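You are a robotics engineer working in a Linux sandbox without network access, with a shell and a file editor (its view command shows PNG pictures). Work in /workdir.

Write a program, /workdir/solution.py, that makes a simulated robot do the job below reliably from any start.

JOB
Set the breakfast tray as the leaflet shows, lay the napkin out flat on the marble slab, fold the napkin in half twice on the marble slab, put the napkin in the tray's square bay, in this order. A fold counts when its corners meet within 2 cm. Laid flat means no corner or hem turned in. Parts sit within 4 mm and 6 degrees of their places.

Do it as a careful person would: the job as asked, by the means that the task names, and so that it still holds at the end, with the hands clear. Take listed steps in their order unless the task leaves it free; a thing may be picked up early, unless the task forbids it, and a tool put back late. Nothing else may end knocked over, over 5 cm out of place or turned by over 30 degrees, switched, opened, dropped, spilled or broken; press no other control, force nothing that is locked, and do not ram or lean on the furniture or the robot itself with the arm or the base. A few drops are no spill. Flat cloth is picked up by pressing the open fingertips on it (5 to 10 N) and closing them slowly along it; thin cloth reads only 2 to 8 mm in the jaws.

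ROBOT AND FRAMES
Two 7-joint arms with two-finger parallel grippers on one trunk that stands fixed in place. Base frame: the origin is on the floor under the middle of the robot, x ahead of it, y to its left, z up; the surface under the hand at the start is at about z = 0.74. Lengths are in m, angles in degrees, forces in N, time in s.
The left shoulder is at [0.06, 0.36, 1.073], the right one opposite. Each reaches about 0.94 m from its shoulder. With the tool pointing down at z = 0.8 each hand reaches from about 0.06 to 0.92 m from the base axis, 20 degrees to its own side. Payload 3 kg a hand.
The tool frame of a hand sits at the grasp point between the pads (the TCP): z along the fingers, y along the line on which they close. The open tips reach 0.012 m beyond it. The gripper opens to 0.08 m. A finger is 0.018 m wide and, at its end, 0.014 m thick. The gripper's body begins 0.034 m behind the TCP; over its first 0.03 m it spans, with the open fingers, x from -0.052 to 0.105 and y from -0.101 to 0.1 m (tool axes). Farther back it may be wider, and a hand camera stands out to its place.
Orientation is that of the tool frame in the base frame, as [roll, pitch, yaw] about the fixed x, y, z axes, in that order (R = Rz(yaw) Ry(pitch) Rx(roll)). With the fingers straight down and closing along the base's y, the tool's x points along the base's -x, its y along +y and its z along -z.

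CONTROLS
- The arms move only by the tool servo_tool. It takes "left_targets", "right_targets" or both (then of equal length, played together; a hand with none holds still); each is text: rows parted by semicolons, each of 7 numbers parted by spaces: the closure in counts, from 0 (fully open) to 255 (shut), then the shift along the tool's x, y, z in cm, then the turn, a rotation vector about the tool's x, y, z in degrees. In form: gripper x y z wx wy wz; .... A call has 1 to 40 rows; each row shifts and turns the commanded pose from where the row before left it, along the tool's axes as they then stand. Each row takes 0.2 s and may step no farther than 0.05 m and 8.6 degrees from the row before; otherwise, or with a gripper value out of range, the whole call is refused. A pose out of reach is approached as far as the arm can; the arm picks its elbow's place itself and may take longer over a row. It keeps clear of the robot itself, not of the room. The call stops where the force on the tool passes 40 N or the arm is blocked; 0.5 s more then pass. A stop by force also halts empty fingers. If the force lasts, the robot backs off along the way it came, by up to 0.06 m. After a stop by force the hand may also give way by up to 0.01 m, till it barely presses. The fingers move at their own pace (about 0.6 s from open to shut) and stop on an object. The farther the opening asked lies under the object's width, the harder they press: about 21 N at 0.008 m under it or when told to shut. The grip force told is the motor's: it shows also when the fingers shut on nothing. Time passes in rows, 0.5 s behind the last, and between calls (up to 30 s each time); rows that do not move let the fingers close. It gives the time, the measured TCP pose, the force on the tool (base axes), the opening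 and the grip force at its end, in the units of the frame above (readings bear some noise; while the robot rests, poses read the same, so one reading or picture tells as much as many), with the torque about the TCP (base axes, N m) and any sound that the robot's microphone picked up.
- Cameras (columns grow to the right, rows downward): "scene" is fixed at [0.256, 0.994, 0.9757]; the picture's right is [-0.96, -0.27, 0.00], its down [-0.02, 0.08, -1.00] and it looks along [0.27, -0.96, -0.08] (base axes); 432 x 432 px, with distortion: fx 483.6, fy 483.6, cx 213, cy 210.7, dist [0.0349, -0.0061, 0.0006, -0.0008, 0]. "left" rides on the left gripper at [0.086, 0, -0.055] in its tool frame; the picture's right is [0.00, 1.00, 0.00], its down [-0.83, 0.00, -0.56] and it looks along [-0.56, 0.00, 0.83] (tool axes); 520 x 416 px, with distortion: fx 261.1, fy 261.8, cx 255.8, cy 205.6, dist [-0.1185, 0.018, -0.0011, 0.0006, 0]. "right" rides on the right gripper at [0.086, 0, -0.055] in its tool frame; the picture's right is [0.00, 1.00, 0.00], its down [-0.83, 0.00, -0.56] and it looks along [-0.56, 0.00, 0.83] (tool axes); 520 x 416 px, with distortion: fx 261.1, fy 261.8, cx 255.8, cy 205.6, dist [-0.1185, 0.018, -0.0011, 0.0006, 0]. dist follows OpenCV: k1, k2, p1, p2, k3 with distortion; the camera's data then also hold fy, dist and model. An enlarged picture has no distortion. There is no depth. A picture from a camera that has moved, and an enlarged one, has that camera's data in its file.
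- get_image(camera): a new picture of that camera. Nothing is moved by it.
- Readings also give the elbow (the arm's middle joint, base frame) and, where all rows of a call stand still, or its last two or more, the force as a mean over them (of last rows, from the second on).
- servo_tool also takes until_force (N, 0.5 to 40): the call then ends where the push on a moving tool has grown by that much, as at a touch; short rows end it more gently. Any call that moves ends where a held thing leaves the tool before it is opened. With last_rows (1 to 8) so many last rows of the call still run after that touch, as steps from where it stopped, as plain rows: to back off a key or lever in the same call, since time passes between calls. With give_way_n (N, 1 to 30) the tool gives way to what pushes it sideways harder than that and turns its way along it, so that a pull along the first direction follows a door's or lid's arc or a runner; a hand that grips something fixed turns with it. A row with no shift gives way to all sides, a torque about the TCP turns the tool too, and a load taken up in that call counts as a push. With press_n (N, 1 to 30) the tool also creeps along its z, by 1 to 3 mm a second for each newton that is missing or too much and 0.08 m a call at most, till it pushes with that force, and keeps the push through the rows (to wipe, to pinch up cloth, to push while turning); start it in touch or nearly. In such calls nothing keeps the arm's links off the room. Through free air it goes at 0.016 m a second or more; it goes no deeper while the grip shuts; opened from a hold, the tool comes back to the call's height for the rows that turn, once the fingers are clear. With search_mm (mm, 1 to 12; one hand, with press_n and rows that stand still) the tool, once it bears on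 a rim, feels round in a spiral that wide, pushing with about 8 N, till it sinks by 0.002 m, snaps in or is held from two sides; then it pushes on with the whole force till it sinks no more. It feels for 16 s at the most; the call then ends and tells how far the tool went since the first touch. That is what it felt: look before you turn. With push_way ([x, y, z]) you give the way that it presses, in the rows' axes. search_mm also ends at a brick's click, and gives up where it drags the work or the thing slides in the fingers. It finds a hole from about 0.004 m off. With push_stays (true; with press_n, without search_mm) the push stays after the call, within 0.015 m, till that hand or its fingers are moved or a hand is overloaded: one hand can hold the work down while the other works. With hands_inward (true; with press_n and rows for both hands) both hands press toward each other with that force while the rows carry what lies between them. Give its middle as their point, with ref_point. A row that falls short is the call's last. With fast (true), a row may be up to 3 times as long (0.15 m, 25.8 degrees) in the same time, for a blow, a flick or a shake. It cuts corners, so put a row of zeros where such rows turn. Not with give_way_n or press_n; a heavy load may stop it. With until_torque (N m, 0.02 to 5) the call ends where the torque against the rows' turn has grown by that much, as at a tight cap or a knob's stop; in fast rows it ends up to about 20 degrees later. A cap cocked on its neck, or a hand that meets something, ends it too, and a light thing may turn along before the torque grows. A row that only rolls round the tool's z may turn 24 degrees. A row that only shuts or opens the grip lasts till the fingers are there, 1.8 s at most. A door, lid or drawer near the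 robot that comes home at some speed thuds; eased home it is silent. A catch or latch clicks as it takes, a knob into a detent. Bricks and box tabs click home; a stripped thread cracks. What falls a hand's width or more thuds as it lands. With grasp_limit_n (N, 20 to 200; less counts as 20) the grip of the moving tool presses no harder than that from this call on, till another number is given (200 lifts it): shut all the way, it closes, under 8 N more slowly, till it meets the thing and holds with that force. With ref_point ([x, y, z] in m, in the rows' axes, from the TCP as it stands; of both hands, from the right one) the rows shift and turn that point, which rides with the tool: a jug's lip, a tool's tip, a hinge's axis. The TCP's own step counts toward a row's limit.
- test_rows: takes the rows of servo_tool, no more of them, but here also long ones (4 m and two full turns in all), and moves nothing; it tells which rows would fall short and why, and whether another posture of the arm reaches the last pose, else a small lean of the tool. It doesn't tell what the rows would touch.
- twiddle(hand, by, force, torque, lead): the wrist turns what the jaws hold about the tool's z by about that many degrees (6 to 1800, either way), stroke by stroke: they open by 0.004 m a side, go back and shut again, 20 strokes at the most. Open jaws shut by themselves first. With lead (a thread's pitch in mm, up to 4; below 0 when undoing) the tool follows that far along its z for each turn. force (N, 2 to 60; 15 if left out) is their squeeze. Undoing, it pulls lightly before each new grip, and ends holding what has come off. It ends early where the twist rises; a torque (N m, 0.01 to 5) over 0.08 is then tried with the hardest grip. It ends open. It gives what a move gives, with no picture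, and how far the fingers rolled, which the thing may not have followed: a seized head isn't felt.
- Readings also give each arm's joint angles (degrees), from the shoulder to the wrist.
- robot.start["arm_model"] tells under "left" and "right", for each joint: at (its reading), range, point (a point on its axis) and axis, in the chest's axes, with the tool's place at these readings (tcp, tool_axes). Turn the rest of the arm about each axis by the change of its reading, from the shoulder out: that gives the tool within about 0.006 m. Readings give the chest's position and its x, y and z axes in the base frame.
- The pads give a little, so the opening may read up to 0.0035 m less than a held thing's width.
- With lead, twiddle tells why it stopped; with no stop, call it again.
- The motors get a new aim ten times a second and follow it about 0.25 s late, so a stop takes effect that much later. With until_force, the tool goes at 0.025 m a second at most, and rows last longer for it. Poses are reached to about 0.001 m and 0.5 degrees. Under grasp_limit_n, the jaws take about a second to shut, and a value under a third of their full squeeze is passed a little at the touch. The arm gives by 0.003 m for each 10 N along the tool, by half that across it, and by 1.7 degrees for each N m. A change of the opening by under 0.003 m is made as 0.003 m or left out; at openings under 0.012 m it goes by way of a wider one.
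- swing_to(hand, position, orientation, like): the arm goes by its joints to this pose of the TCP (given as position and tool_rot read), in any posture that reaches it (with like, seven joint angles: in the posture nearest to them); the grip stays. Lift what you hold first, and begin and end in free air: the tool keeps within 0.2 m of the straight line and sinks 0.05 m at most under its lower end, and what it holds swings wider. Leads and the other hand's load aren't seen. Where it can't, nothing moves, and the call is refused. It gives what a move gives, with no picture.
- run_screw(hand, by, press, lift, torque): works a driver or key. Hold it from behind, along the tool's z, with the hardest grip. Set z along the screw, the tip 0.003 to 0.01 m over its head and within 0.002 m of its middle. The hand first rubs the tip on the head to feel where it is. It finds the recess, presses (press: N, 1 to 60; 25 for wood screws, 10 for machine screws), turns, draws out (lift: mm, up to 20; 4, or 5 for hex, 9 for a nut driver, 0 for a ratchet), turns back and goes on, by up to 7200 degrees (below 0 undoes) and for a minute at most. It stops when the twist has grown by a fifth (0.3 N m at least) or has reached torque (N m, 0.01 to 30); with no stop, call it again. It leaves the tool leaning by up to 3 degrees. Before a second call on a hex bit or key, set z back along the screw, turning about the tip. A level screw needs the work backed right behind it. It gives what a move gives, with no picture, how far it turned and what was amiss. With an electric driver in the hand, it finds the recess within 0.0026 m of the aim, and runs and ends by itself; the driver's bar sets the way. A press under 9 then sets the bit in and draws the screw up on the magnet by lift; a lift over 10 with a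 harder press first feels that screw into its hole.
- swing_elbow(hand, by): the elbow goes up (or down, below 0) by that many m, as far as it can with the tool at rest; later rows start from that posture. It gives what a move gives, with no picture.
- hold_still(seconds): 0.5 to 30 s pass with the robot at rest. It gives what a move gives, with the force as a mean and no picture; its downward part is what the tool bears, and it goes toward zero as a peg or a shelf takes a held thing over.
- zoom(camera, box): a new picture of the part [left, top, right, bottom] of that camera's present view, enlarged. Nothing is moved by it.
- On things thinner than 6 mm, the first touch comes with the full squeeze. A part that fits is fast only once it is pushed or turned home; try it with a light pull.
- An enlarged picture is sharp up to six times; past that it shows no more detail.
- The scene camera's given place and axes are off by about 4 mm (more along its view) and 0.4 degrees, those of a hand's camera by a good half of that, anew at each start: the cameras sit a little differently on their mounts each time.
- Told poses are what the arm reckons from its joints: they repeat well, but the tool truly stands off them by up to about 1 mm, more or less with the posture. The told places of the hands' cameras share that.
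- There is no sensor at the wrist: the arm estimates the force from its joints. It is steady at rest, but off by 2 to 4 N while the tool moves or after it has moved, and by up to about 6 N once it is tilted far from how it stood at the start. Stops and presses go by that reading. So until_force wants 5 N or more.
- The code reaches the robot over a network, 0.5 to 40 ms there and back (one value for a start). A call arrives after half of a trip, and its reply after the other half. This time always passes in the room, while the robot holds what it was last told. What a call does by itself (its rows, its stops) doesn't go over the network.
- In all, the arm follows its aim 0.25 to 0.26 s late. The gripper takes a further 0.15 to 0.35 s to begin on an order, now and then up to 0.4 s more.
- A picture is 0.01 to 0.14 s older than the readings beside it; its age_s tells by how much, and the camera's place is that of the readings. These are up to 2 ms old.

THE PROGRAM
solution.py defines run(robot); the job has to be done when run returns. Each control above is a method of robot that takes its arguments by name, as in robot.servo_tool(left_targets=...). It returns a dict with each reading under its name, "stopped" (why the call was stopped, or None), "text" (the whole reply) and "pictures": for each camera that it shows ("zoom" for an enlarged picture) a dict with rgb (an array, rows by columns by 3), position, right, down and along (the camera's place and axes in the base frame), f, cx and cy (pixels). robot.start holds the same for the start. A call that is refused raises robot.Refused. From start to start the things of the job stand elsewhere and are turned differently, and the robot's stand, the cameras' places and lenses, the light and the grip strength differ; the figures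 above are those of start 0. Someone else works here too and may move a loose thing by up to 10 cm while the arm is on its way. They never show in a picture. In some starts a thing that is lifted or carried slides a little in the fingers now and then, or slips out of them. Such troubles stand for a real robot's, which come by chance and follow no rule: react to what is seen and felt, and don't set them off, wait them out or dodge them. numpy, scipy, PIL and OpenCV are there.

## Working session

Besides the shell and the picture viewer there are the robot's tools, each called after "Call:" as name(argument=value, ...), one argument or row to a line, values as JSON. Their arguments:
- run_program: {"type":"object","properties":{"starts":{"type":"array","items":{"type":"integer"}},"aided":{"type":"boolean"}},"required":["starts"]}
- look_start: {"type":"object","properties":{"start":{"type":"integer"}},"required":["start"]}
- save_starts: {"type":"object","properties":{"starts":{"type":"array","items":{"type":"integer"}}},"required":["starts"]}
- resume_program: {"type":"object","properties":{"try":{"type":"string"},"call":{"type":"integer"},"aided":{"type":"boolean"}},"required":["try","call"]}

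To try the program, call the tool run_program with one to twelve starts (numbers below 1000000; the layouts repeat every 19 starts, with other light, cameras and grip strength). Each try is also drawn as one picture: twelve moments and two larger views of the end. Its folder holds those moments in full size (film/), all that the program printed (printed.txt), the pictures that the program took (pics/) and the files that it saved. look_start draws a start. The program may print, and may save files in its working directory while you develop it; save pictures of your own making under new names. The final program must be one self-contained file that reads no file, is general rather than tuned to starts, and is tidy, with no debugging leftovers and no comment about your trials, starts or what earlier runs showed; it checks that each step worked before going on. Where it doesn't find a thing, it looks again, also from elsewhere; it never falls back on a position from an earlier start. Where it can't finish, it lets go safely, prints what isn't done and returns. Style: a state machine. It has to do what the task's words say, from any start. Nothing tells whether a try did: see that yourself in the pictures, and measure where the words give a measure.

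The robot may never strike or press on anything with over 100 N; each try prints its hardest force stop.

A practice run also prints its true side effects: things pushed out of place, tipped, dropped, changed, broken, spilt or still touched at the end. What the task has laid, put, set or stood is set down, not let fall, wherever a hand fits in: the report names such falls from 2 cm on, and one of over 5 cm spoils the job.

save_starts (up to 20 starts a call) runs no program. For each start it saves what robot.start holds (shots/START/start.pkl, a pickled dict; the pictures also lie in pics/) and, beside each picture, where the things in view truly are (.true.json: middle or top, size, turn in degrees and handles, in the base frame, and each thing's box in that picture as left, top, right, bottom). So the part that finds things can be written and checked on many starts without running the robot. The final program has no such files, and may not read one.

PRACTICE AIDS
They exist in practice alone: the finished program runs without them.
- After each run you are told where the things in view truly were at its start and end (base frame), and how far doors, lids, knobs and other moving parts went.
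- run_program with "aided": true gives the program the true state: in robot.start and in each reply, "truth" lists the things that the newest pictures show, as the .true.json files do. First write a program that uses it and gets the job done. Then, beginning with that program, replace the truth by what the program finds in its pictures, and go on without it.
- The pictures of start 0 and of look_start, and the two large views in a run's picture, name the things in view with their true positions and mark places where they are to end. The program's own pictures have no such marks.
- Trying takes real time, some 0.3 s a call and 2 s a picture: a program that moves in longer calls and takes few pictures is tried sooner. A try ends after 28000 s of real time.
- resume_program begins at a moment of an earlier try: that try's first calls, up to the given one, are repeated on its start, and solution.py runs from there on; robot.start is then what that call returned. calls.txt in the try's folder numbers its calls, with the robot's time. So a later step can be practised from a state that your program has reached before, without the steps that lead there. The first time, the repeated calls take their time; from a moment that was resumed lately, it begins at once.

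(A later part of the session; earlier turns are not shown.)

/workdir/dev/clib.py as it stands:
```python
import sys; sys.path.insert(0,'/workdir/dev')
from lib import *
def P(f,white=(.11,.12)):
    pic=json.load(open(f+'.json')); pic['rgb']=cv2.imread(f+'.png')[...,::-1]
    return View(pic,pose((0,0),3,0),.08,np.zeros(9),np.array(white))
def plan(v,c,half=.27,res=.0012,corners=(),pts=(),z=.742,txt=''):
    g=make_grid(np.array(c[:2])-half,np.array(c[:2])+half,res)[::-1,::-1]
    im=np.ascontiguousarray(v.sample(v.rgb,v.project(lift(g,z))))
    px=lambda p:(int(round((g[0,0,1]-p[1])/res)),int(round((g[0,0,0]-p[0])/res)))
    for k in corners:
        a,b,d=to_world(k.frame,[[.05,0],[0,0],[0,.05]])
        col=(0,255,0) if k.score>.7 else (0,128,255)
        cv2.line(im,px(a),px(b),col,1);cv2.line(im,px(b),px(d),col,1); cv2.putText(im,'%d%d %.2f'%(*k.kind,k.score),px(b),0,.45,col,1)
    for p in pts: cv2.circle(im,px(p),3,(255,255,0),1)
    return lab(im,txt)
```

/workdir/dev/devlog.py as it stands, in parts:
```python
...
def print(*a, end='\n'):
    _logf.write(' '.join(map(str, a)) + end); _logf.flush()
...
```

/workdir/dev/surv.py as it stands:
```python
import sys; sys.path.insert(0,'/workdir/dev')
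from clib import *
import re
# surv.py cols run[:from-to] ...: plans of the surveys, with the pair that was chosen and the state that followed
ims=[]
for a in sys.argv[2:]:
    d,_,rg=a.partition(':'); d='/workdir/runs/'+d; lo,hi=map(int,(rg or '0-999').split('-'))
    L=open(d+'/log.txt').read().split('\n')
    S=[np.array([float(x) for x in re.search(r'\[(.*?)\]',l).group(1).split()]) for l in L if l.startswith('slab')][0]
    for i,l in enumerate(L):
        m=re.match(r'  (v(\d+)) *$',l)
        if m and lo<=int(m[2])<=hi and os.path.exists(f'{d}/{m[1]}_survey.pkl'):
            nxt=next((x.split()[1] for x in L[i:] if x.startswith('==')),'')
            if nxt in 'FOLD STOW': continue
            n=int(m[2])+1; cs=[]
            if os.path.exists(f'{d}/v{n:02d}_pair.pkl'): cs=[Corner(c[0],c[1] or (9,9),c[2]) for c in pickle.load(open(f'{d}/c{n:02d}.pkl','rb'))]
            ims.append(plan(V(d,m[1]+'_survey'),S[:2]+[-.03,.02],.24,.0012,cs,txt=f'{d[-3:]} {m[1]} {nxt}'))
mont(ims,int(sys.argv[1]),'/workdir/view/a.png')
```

View /workdir/view/a.png

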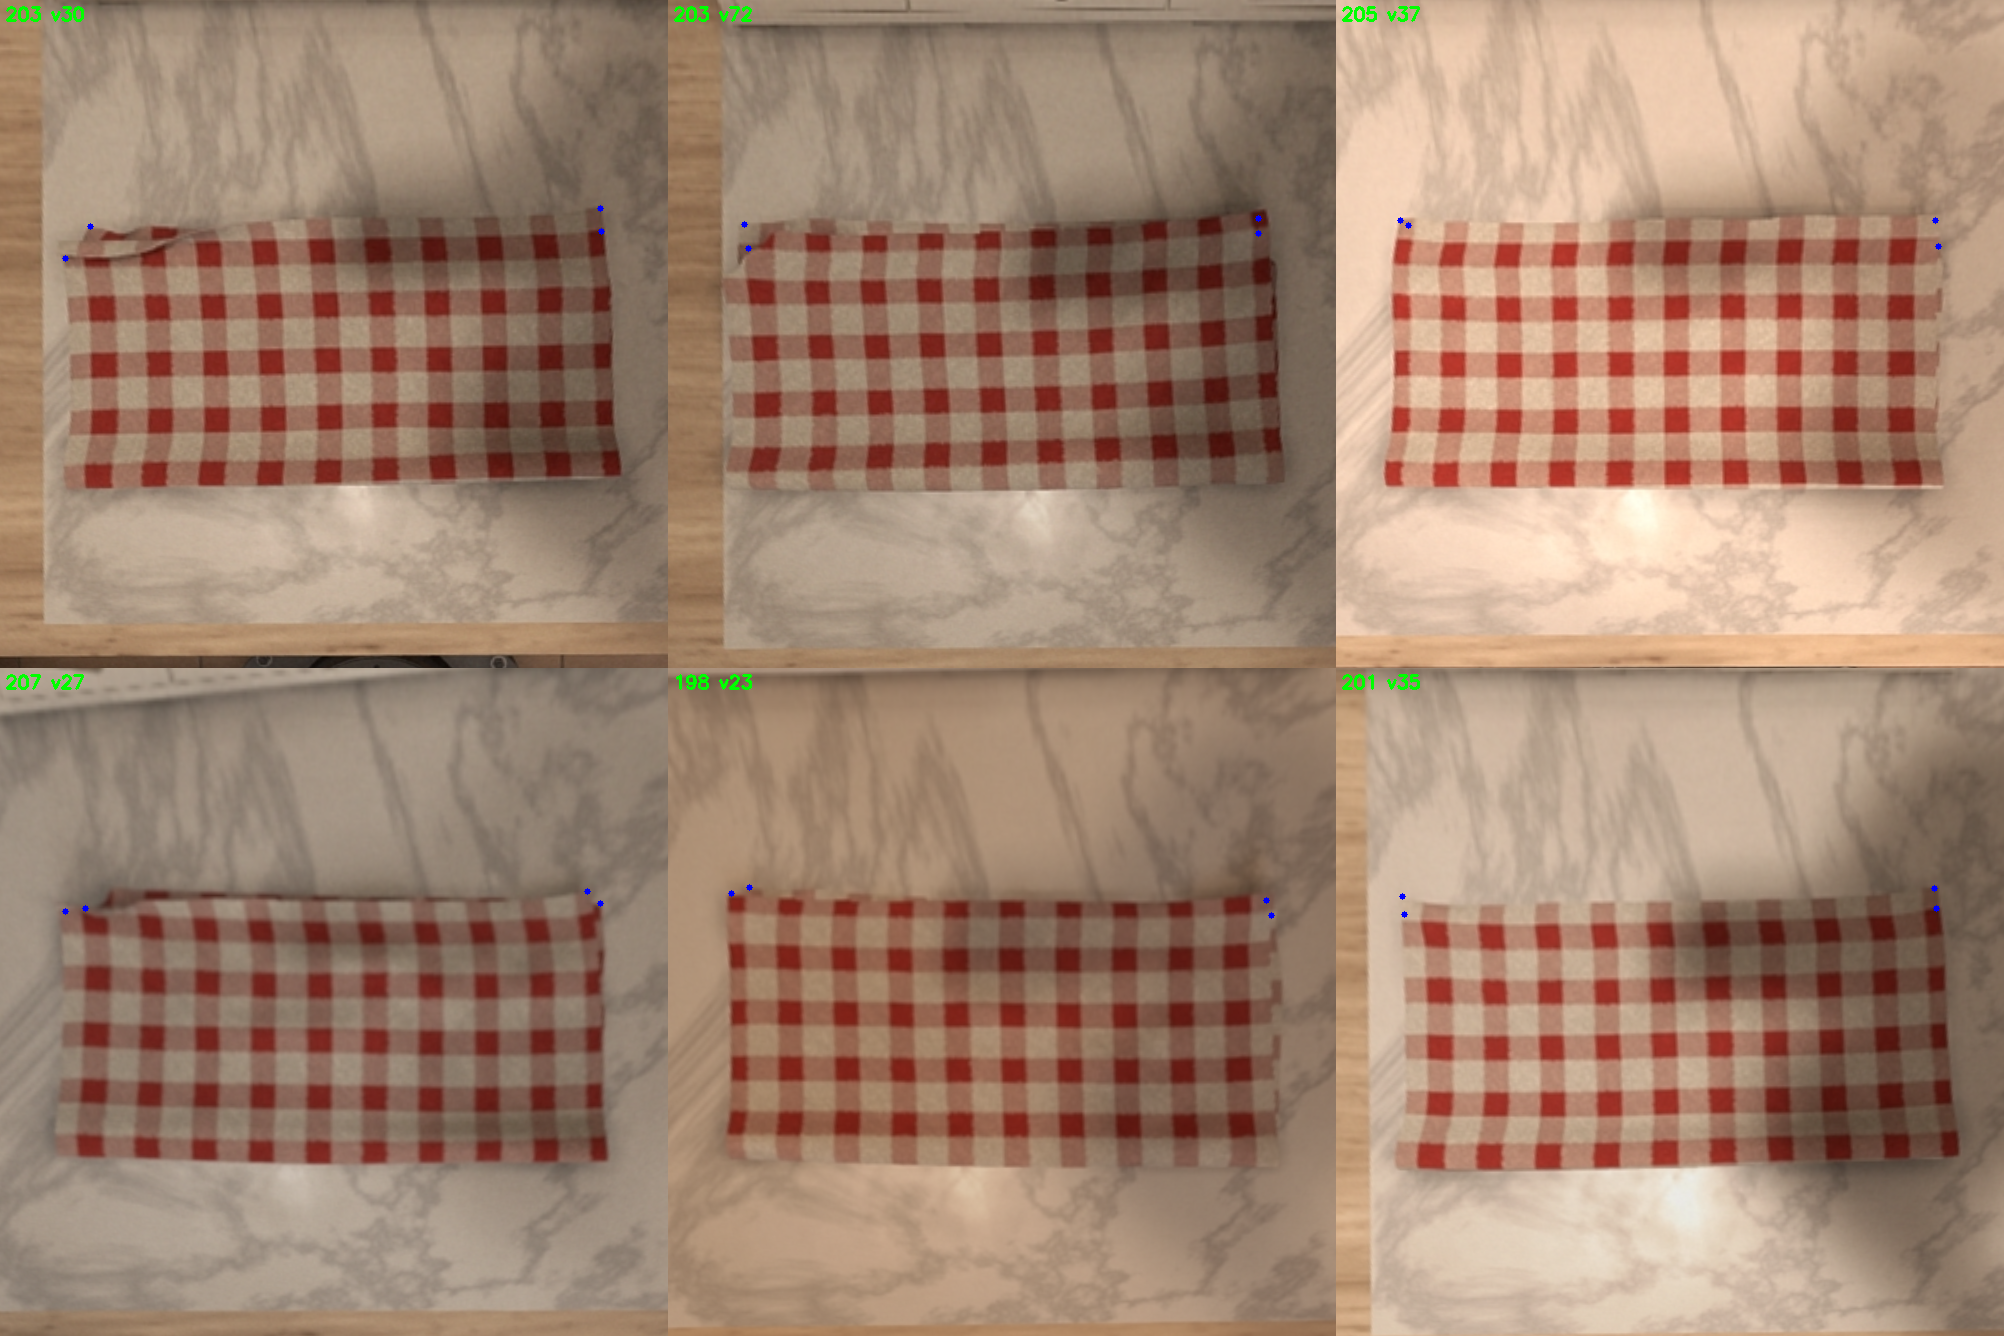

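```bash
cd /workdir; cat dev/f1.py; python3 dev/f1.py 1 053 054 056 057 > /tmp/f1.txt; python3 - <<'E'
import re,numpy as np
for r in ('053','054','056','057'):
    G=[];E=[]
    for l in open('/tmp/f1.txt'):
        if l.startswith(r):
            g=re.findall(r'gap\( *(-?\d+) +(-?\d+)\)',l); e=re.findall(r'est\( *(-?\d+) +(-?\d+)\)',l)
            if len(g)==2: G.append(np.array(g,float).ravel()); E.append(np.array(e,float).ravel())
    G=np.array(G); print(r,len(G),'median',np.median(G,0),'sd',G.std(0).round(1),'est',np.median(E,0))
E
python3 dev/f2.py 054 056 | tail -30
```

```text
import sys,glob,re,numpy as np
def arr(l): return np.array(eval(re.search(r'\[\[.*\]\]',l)[0]))
nums=lambda s:[float(x) for x in re.findall(r'-?\d+\.?\d*(?:e-?\d+)?',s)]
fold=sys.argv[1]
f=lambda v:'(%s)'%' '.join('%3.0f'%(x*1000) for x in v)
for d in sorted(x for a in sys.argv[2:] for x in glob.glob('/workdir/runs/%s_*'%a)):
    try: L=open(d+'/log.txt').read().split('\n')
    except OSError: continue
    for i,l in enumerate(L):
        if l.startswith('== FOLD '):
            blk=[]
            for x in L[i+1:]:
                if x.startswith('=='): break
                blk.append(x)
            g=lambda p:[x for x in blk if x.startswith(p)]
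            if not g('NAP FOLD'+fold) or '[[' not in g('NAP FOLD'+fold)[0]: continue
            K=arr(g('NAP k1')[0]); E=arr(g('NAP end')[-1]); F=arr(g('NAP FOLD')[0])
            top=np.argsort(-K[:,2])[:2]; bot=np.argsort(-K[:,2])[2:]
            top=top[np.argsort(-K[top,1])]; bot=bot[np.argsort(-K[bot,1])]
            vs=[nums(x.split('(')[1]) for x in blk if re.match(r'  v\d+ \d\d .*\(',x)]
            car=[nums(x) for x in g('  carry')][-1]
            hands=[np.array(car[0:2]),np.array(car[5:7])]
            out=[]
            for s in (0,1):
                t,b=top[s],bot[s]
                out.append('gap%s est%s z%2.0f drawn%s inhand%s rel%s'%(f((F[t]-F[b])[:2]),f(np.array(vs[s][:2])-K[b,:2]),(K[b,2]-.74)*1000,f((F[b]-K[b])[:2]),f(E[t,:2]-hands[s]),f((F[t]-E[t])[:2])))
            print(d[-12:].replace('_start',' '),' || '.join(out))
053 11 median [11.  1.  3. -1.] sd [7.7 8.6 8.1 6.3] est [9. 1. 4. 0.]
054 11 median [ 3.  1. -1. -4.] sd [8.7 5.1 9.1 3. ] est [ 6. -1.  9. -1.]
056 14 median [2.5 4.  1.5 0.5] sd [3.2 6.2 9.8 5.4] est [ 6.  -1.   3.5  2.5]
057 13 median [2. 1. 7. 1.] sd [8.4 6.  5.2 4.4] est [4. 2. 5. 0.]
054_start190 fold (  3   0) ( -9   9) ( -5   5)  bay (  2  -1) ( -8  10) ( -4   8)
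054_start191 fold (  5   1) (  9  -4) (  4  -8)  bay (  3   2) (  7  -4) (  4  -7)
054_start192 fold (  2   5) (  3  -2) ( -1  -1)  bay (  1   5) (  2  -1) ( -3  -2)
054_start193 fold (  5   1) (  1  -4) ( -6  -5)  bay (  3   2) ( -5  -5) (-10  -6)
054_start194 fold ( -2   1) (  9  -5) (  0  -5)  bay ( -2  -0) (  7  -5) ( -8  -7)
054_start199 fold ( -1  -6) ( -1  -4) ( -7   1)  bay ( -1  -7) ( -1  -4) (-10  -1)
054_start200 fold ( -1  -2) (  2  -8) ( -2 -14)  bay (  0  -1) (  3  -7) ( -1 -11)
054_start202 fold (  4 -21) (  2 -22) ( -2   6)  bay (  3 -21) (  2 -22) (-11  11)
054_start205 fold (  3   0) (  2   1) (  6 -10)  bay (  2  -0) (  1   2) (  3  -6)
054_start207 fold (  4  -4) ( -3  10) ( -1   7)  bay (  1  -2) ( -7  12) ( -5  11)
054_start208 fold (  4  -4) ( 10  -1) (  7  -3)  bay (  2  -4) (  5  -2) ( -3  -3)
056_start195 fold (  2  -4) (  6  -8) (  6  -7)  bay (  1  -2) (  5  -6) (  3  -6)
056_start197 fold (  0  -2) ( -2  -4) ( -8  -7)  bay (  0  -2) ( -1  -3) (-10  -4)
056_start198 fold ( -3   1) (  0   0) (-11   2)  bay ( -4   1) ( -1   1) (-18   4)
056_start202 fold (  6  -3) ( -1   3) (  1   2)  bay (  3  -0) ( -4   5) ( -3   5)
056_start204 fold ( -3   6) ( -2   5) ( -9   4)  bay ( -2   7) ( -2   6) (-12   5)
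056_start206 fold ( -2   5) ( -1   5) ( -7   0)  bay ( -1   6) ( -1   5) ( -6   1)
056_start208 fold (  3   1) (  6   1) (  6   0)  bay (  1   2) (  0   2) ( -1   3)
mean (  2  -1) (  2  -2) ( -2  -2) (  1  -1) (  0  -1) ( -5  -0)
sd   (  3   6) (  5   7) (  6   6) (  2   6) (  4   7) (  6   6)
```

```bash
cd /workdir; python3 - <<'E'
import glob,re
for d in sorted(x for a in ('053','054','056','057') for x in glob.glob('runs/%s_*'%a)):
    try: L=open(d+'/log.txt').read().split('\n')
    except OSError: continue
    out=[]
    for i,l in enumerate(L):
        if l.startswith('NAP shut'):
            it=[x.split()[1][0]+x.split()[2] for x in L[i+1:i+3] if x.startswith('  intool')]
            ta=next((j for j in range(i,min(i+14,len(L))) if L[j].startswith('NAP taut')),None)
            if ta: it+=['t']+[x.split()[2] for x in L[ta+1:ta+3] if x.startswith('  intool')]
            res=next((x for x in L[i:] if x.startswith('PAIRS') or x.startswith('Trouble')),'')
            p=res.split()
            out.append(' '.join(it).replace('0.00','')+' '+(p[1]+':'+(p[3] if p[1]=='FOLD1' else p[7]) if res.startswith('PAIRS') else 'T'))
    print(d[5:].replace('start',''),' | '.join(o for o in out if 'stow' not in o))
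E
```

```text
053_190 
053_191 l18 r18 t 18 18 HANG_OUT0:431/428 | l86 r18 t 85 18 FOLD1:13/12 | l26 r22 t 24 22 FOLD2:9/7
053_192 l2 r18 t 18 18 FOLD1:22/20 | l18 r25 t 18 23 FOLD2:192/192
053_193 l9 r16 t 2 16 FOLD1:15/12 | l23 r31 t 2 2 FOLD2:24/24
053_194 l18 r18 t 18 18 FOLD1:12/10 | l31 r24 t 22 24 FOLD2:12/12
053_195 l18 r18 t 18 18 FOLD1:7/1 | l36 r24 t 24 21 FOLD2:12/11
053_196 l16 r18 t 16 18 FOLD1:5/5 | l3 r28 t 22 24 FOLD2:9/9
053_197 l19 r19 t 17 19 FOLD1:6/6 | l31 r26 t 24 24 FOLD2:8/7
053_198 l17 r19 t 17 19 FOLD1:17/16 | l19 r24 t 19 22 FOLD2:20/20
053_200 l18 r18 t 18 18 FOLD1:24/23 | l22 r29 t 18 25 FOLD2:27/27
053_201 l15 r18 t 15 18 HANG_OUT0:441/441 | l2 r22 t 18 22 FOLD1:25/25 | l22 r24 t 22 24 FOLD2:29/28
053_205 l2 r2 t 2 2 HANG_OUT0:455/455 | l16 r16 t 16 16 FOLD1:20/18 | l2 r32 t 2 24 FOLD2:200/200
054_190 l19 r22 t 19 19 FOLD1:11/11 | l22 r19 t 19 19 FOLD2:17/15
054_191 l18 r18 t 18 18 FOLD1:9/5 | l22 r21 t 22 21 FOLD2:11/9
054_192 l18 r18 t 18 16 HANG_OUT0:446/446 | l18 r18 t 18 18 FOLD1:6/6 | l23 r22 t 22 22 FOLD2:7/7
054_193 l16 r2 t 16 16 FOLD1:7/7 | l16 r2 t 16 2 FOLD2:13/13
054_194 l18 r18 t 18 18 FOLD1:14/5 | l22 r24 t 22 24 FOLD2:13/13
054_199 l18 r18 t 16 18 FOLD1:7/7 | l21 r23 t 21 23 FOLD2:9/9
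054_200 l18 r18 t 18 18 FOLD1:9/6 | l25 r22 t 22 22 FOLD2:15/14
054_202 l16 r16 t 16 16 HANG_OUT0:451/451 | l16 r21 t 16 18 FOLD1:24/24 | l18 r23 t 18 23 FOLD2:28/28
054_203 l19 r23 t 19 19 HANG_OUT0:457/457
054_205 l2 r16 t 16 16 FOLD1:13/13 | l24 r28 t 24 24 FOLD2:12/12
054_207 l2 r18 t 19 18 HANG_OUT0:444/443 | l19 r18 t 19 18 FOLD1:16/11 | l23 r24 t 23 23 FOLD2:16/16
054_208 l18 r18 t 18 2 FOLD1:28/26 | l22 r2 t 22 2 FOLD2:13/10
056_190 l16 r19 t 16 19 FOLD1:11/9 | l16 r19 t 16 19 FOLD2:195/194
056_194 l18 r2 t 18 2 FOLD1:12/4 | l22 r22 t 22 22 FOLD2:23/22 | l2 r18 t 2 18 FOLD1:21/21
056_195 l18 r18 t 18 18 FOLD1:6/4 | l24 r21 t 24 21 FOLD2:12/9
056_196 l18 r18 t 16 18 FOLD1:10/9 | l16 r22 t 16 22 FOLD2:201/201 | l18 r16 t 18 16 FOLD1:10/10
056_197 l17 r19 t 17 19 FOLD1:8/7 | l24 r24 t 24 24 FOLD2:11/11
056_198 l19 r19 t 19 19 FOLD1:9/8 | l22 r22 t 22 22 FOLD2:11/11
056_201 l18 r2 t 18 2 FOLD1:18/18 | l15 r18 t 15 18 FOLD2:194/194 | l18 r2 t 18 2 HANG_OUT0:446/446 | l18 r18 t 18 18 FOLD1:9/7
056_202 l16 r16 t 16 16 HANG_OUT0:457/457 | l16 r18 t 16 18 FOLD1:14/14 | l23 r18 t 23 18 FOLD2:9/9
056_203 
056_204 l16 r16 t 16 16 FOLD1:7/7 | l22 r2 t 22 2 FOLD2:10/10
056_206 l17 r17 t 17 17 FOLD1:11/7 | l23 r23 t 23 23 FOLD2:10/7
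056_208 l2 r18 t 2 18 HANG_OUT0:426/421 | l18 r22 t 18 22 FOLD1:19/17 | l22 r24 t 22 24 FOLD2:8/6
057_190 l16 r16 t 16 16 FOLD1:5/4 | l24 r19 t 24 19 FOLD2:8/8
057_192 l18 r2 t 18 18 FOLD1:10/5
057_195 l18 r18 t 18 18 FOLD1:10/9
057_196 l16 r16 t 16 16 FOLD1:3/2
057_198 l19 r19 t 17 19 FOLD1:12/12 | l22 r24 t 22 24 FOLD2:15/15
057_201 l18 r18 t 18 18 FOLD1:13/11
057_202 l16 r16 t 16 16 HANG_OUT0:451/451 | l16 r16 t 16 16 FOLD1:5/5 | l23 r23 t 23 23 FOLD2:5/5
057_203 l23 r19 t 23 19 FOLD1:25/24 | l21 r23 t 21 19 FOLD1:17/9
057_205 l16 r2 t 16 2 FOLD1:19/16 | l24 r24 t 24 24 FOLD2:20/18 | l24 r2 t 24 2 HANG_OUT0:444/444
057_206 l17 r17 t 17 17 FOLD1:11/8 | l23 r23 t 23 23 FOLD2:11/9
057_207 l0.0102 r2 t 0.0103 2 FOLD1:25/12 | l28 r82 t 28 85 FOLD2:28/26
057_208 l18 r18 t 18 18 HANG_OUT0:416/412 | l18 r18 t 18 18 FOLD1:11/11 | l29 r26 t 29 26 FOLD2:24/24
```

```bash
cd /workdir; grep -n "VAR refetch" runs/057_start{198,206,207}/log.txt; for s in 198 206 207; do awk '/VAR refetch/{f=1} f' runs/057_start$s/log.txt | grep -E "^  v[0-9]+ *$" | head -1;  awk '/VAR refetch/{f=1} f' runs/057_start$s/log.txt | grep -E "half|Trouble|PAIRS|take" | cut -c1-110| sed 's/Corner(frame=array//'; done; python3 dev/surv.py 7 057_start198:46-200 057_start206:46-200 057_start207:46-200
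```

```text
runs/057_start198/log.txt:200:VAR refetch
runs/057_start206/log.txt:203:VAR refetch
runs/057_start207/log.txt:216:VAR refetch
  v56
PAIRS SPREAD0 53/52 55/55 107/106 129/128 133/133 156/156 z [ 1.  1. 12. 12.]
  take left ([  0.4975,  -0.027 , -80.6122]), kind=None, score=np.float64(0.8760844481091744
  take right ([ 0.6263, -0.2051, 26.2424]), kind=(1, 1), score=np.float32(0.90492815))
  half 0.10850557589359174 [-0.6  0.6 -0.3] [-0.8  1.   1. ]
PAIRS SPREAD0 33/31 148/148 157/156 158/158 160/160 305/305 z [ 1.  1. 14.  3.]
  take left ([  0.4767,   0.149 , -91.5458]), kind=None, score=np.float64(0.7579663096735747
PAIRS SPREAD0 113/112 136/136 237/237 250/250 277/277 281/280 z [ 1.  2. 12.  0.]
  take right ([  0.6578,  -0.079 , 102.1968]), kind=None, score=np.float64(0.595264476031814
  take left ([   0.6879,    0.17  , -188.6335]), kind=None, score=np.float64(0.6588611879785
  half 0.1333063389340507 [-1.8 -1.7 -2.2] [-0.5  3.1  0.8]
PAIRS SPREAD0 174/174 189/188 219/219 280/280 299/299 301/300 z [ 1.  4. 13.  1.]
  take right ([ 0.5722, -0.1742,  9.1542]), kind=None, score=np.float64(0.4918905111441146))
  take left ([  0.5129,   0.0588, 282.3986]), kind=(1, 1), score=np.float32(0.96101546))
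  half 0.1109004057702225 [ 0.4 -1.3 -1.6] [0.  0.7 0.4]
PAIRS SPREAD0 36/36 123/123 144/144 251/251 275/275 395/395 z [10. 11.  1.  7.]
  take left ([   0.6723,    0.1854, -141.2981]), kind=None, score=0.5)
  take right ([  0.4754,  -0.0113, 312.5913]), kind=(1, 1), score=np.float32(0.93852246))
  half 0.12560398082863458 [-1.8 -1.9 -1. ] [-0.1  2.9  0.6]
PAIRS SPREAD0 296/296 303/303 303/303 312/312 411/411 447/447 z [ 5.  2. 11. 15.]
PAIRS SMOOTH0 299/299 304/304 310/310 312/312 411/411 455/455 z [ 5.  6.  7. 15.]
  v57
PAIRS SPREAD0 55/55 90/90 110/110 142/142 160/160 214/214 z [1. 3. 1. 7.]
  take left ([  0.4101,   0.0617, -39.0267]), kind=None, score=np.float64(0.60346746709461))
  take right ([ 0.5262, -0.1659, 29.6146]), kind=(1, 1), score=np.float32(0.91473794))
  half 0.1389502249008615 [ 0.3 -1.8  0.8] [-0.5  3.8 -1.5]
PAIRS SPREAD0 193/193 201/200 242/242 256/256 269/269 353/353 z [1. 7. 1. 4.]
  take right ([ 0.4491, -0.0545, -9.6679]), kind=None, score=np.float64(0.6731490075285376))
  take left ([  0.444 ,   0.1911, 270.9635]), kind=(0, 1), score=np.float32(0.9762766))
  half 0.11300133848764801 [ 0.4 -2.7  0.5] [ 0.7  4.7 -0.6]
PAIRS SPREAD0 127/127 144/144 156/156 159/159 250/250 294/294 z [6. 8. 1. 4.]
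  take left ([   0.5671,    0.2313, -151.8775]), kind=None, score=np.float64(0.6134380456138
  take right ([  0.5934,   0.0207, 108.2758]), kind=(1, 1), score=np.float32(0.9035449))
  half 0.10520143772781815 [ 0.9 -2.   0.3] [ 0.4  2.8 -1.5]
PAIRS SPREAD0 60/60 68/64 94/91 156/154 198/198 244/244 z [ 1. 24.  2.  1.]
  take right ([ 0.4657, -0.0932, 11.893 ]), kind=None, score=np.float64(0.38509450290553937)
  take left ([  0.3808,   0.1437, 246.5365]), kind=(0, 0), score=np.float32(0.9109145))
  half 0.14510379905433213 [ 0.5 -3.3  0. ] [-0.3  3.7 -2. ]
PAIRS SPREAD0 118/118 156/156 164/164 172/172 228/228 308/308 z [7. 8. 1. 1.]
  take left ([  0.5519,   0.0642, -78.4584]), kind=None, score=np.float64(0.8232357718389371
  take right ([ 0.586 , -0.1644, 10.3898]), kind=None, score=np.float64(0.8345022293612967))
  half 0.11745026607036699 [ 0.7 -3.3  0.7] [-1.6  4.1 -2.4]
PAIRS SPREAD0 78/77 151/151 162/162 207/206 214/214 359/359 z [ 9.  9. 14.  1.]
  take left ([   0.3794,    0.2031, -112.8671]), kind=None, score=np.float64(0.7513359027811
PAIRS SPREAD0 18/17 66/66 75/75 197/197 263/263 269/269 z [1. 1. 5. 1.]
  v58
PAIRS SPREAD0 41/41 51/51 82/82 120/120 121/121 166/166 z [1. 3. 1. 7.]
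  take right ([ 0.5678, -0.1972, 33.6612]), kind=(0, 1), score=np.float32(0.9019179))
PAIRS SPREAD0 91/91 102/102 135/135 192/192 204/204 303/303 z [1. 2. 1. 6.]
  take right ([ 0.4849, -0.1165, 10.8957]), kind=None, score=np.float64(0.46279890630429144)
  take left ([  0.4208,   0.1405, 250.1977]), kind=(0, 1), score=np.float32(0.9448316))
  half 0.1216508323029481 [-0.4 -4.6 -0.6] [-0.6  1.7 -1. ]
PAIRS SPREAD0 130/129 130/130 167/167 199/199 243/243 287/287 z [1. 1. 9. 5.]
  take right ([ 0.5775, -0.2146, 25.515 ]), kind=None, score=np.float64(0.812756675251034))
  take left ([  0.4789,   0.0189, 295.5831]), kind=(0, 0), score=np.float32(0.9612873))
  half 0.11505039113362459 [ 0.8 -3.5  0. ] [ 0.   3.3 -1.2]
PAIRS SPREAD0 135/135 145/145 152/152 203/203 248/247 328/328 z [17.  1.  1.  2.]
  take right ([ 0.5623, -0.0598, 99.279 ]), kind=None, score=np.float64(0.6094616033380523))
  take left ([   0.6435,    0.1753, -191.8906]), kind=None, score=np.float64(0.6686104651187
  half 0.1384502257130699 [ 0.8 -2.5 -1. ] [0.5 1.2 0.3]
PAIRS SPREAD0 123/123 131/131 138/138 235/234 303/303 358/357 z [18.  1.  1.  1.]
  take right ([ 0.6654, -0.2204, 71.733 ]), kind=None, score=np.float64(0.5830958829562218))
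PAIRS SPREAD0 83/83 89/87 139/138 173/173 218/217 256/256 z [ 1.  0.  1. 19.]
  take left ([  0.4718,   0.1112, -82.5605]), kind=None, score=np.float64(0.5365474501985564
  take right ([  0.5597,  -0.1446, -18.422 ]), kind=None, score=np.float64(0.647827134035271
  half 0.15255 [-0.5 -2.  -0.7] [ 0.5 -1.1  0.6]
PAIRS SPREAD0 94/94 235/235 245/245 309/309 311/311 357/357 z [16.  6. 11. 13.]
  take left ([   0.7082,    0.1947, -169.5846]), kind=None, score=np.float64(0.7379835649072
  take right ([  0.4593,  -0.0082, 318.068 ]), kind=(0, 1), score=np.float32(0.9132848))
  half 0.14170088214263168 [-0.4 -3.1 -0.7] [0.  3.  0.8]
PAIRS SPREAD0 256/256 301/301 311/311 318/318 413/413 424/424 z [15.  5.  1.  6.]
```

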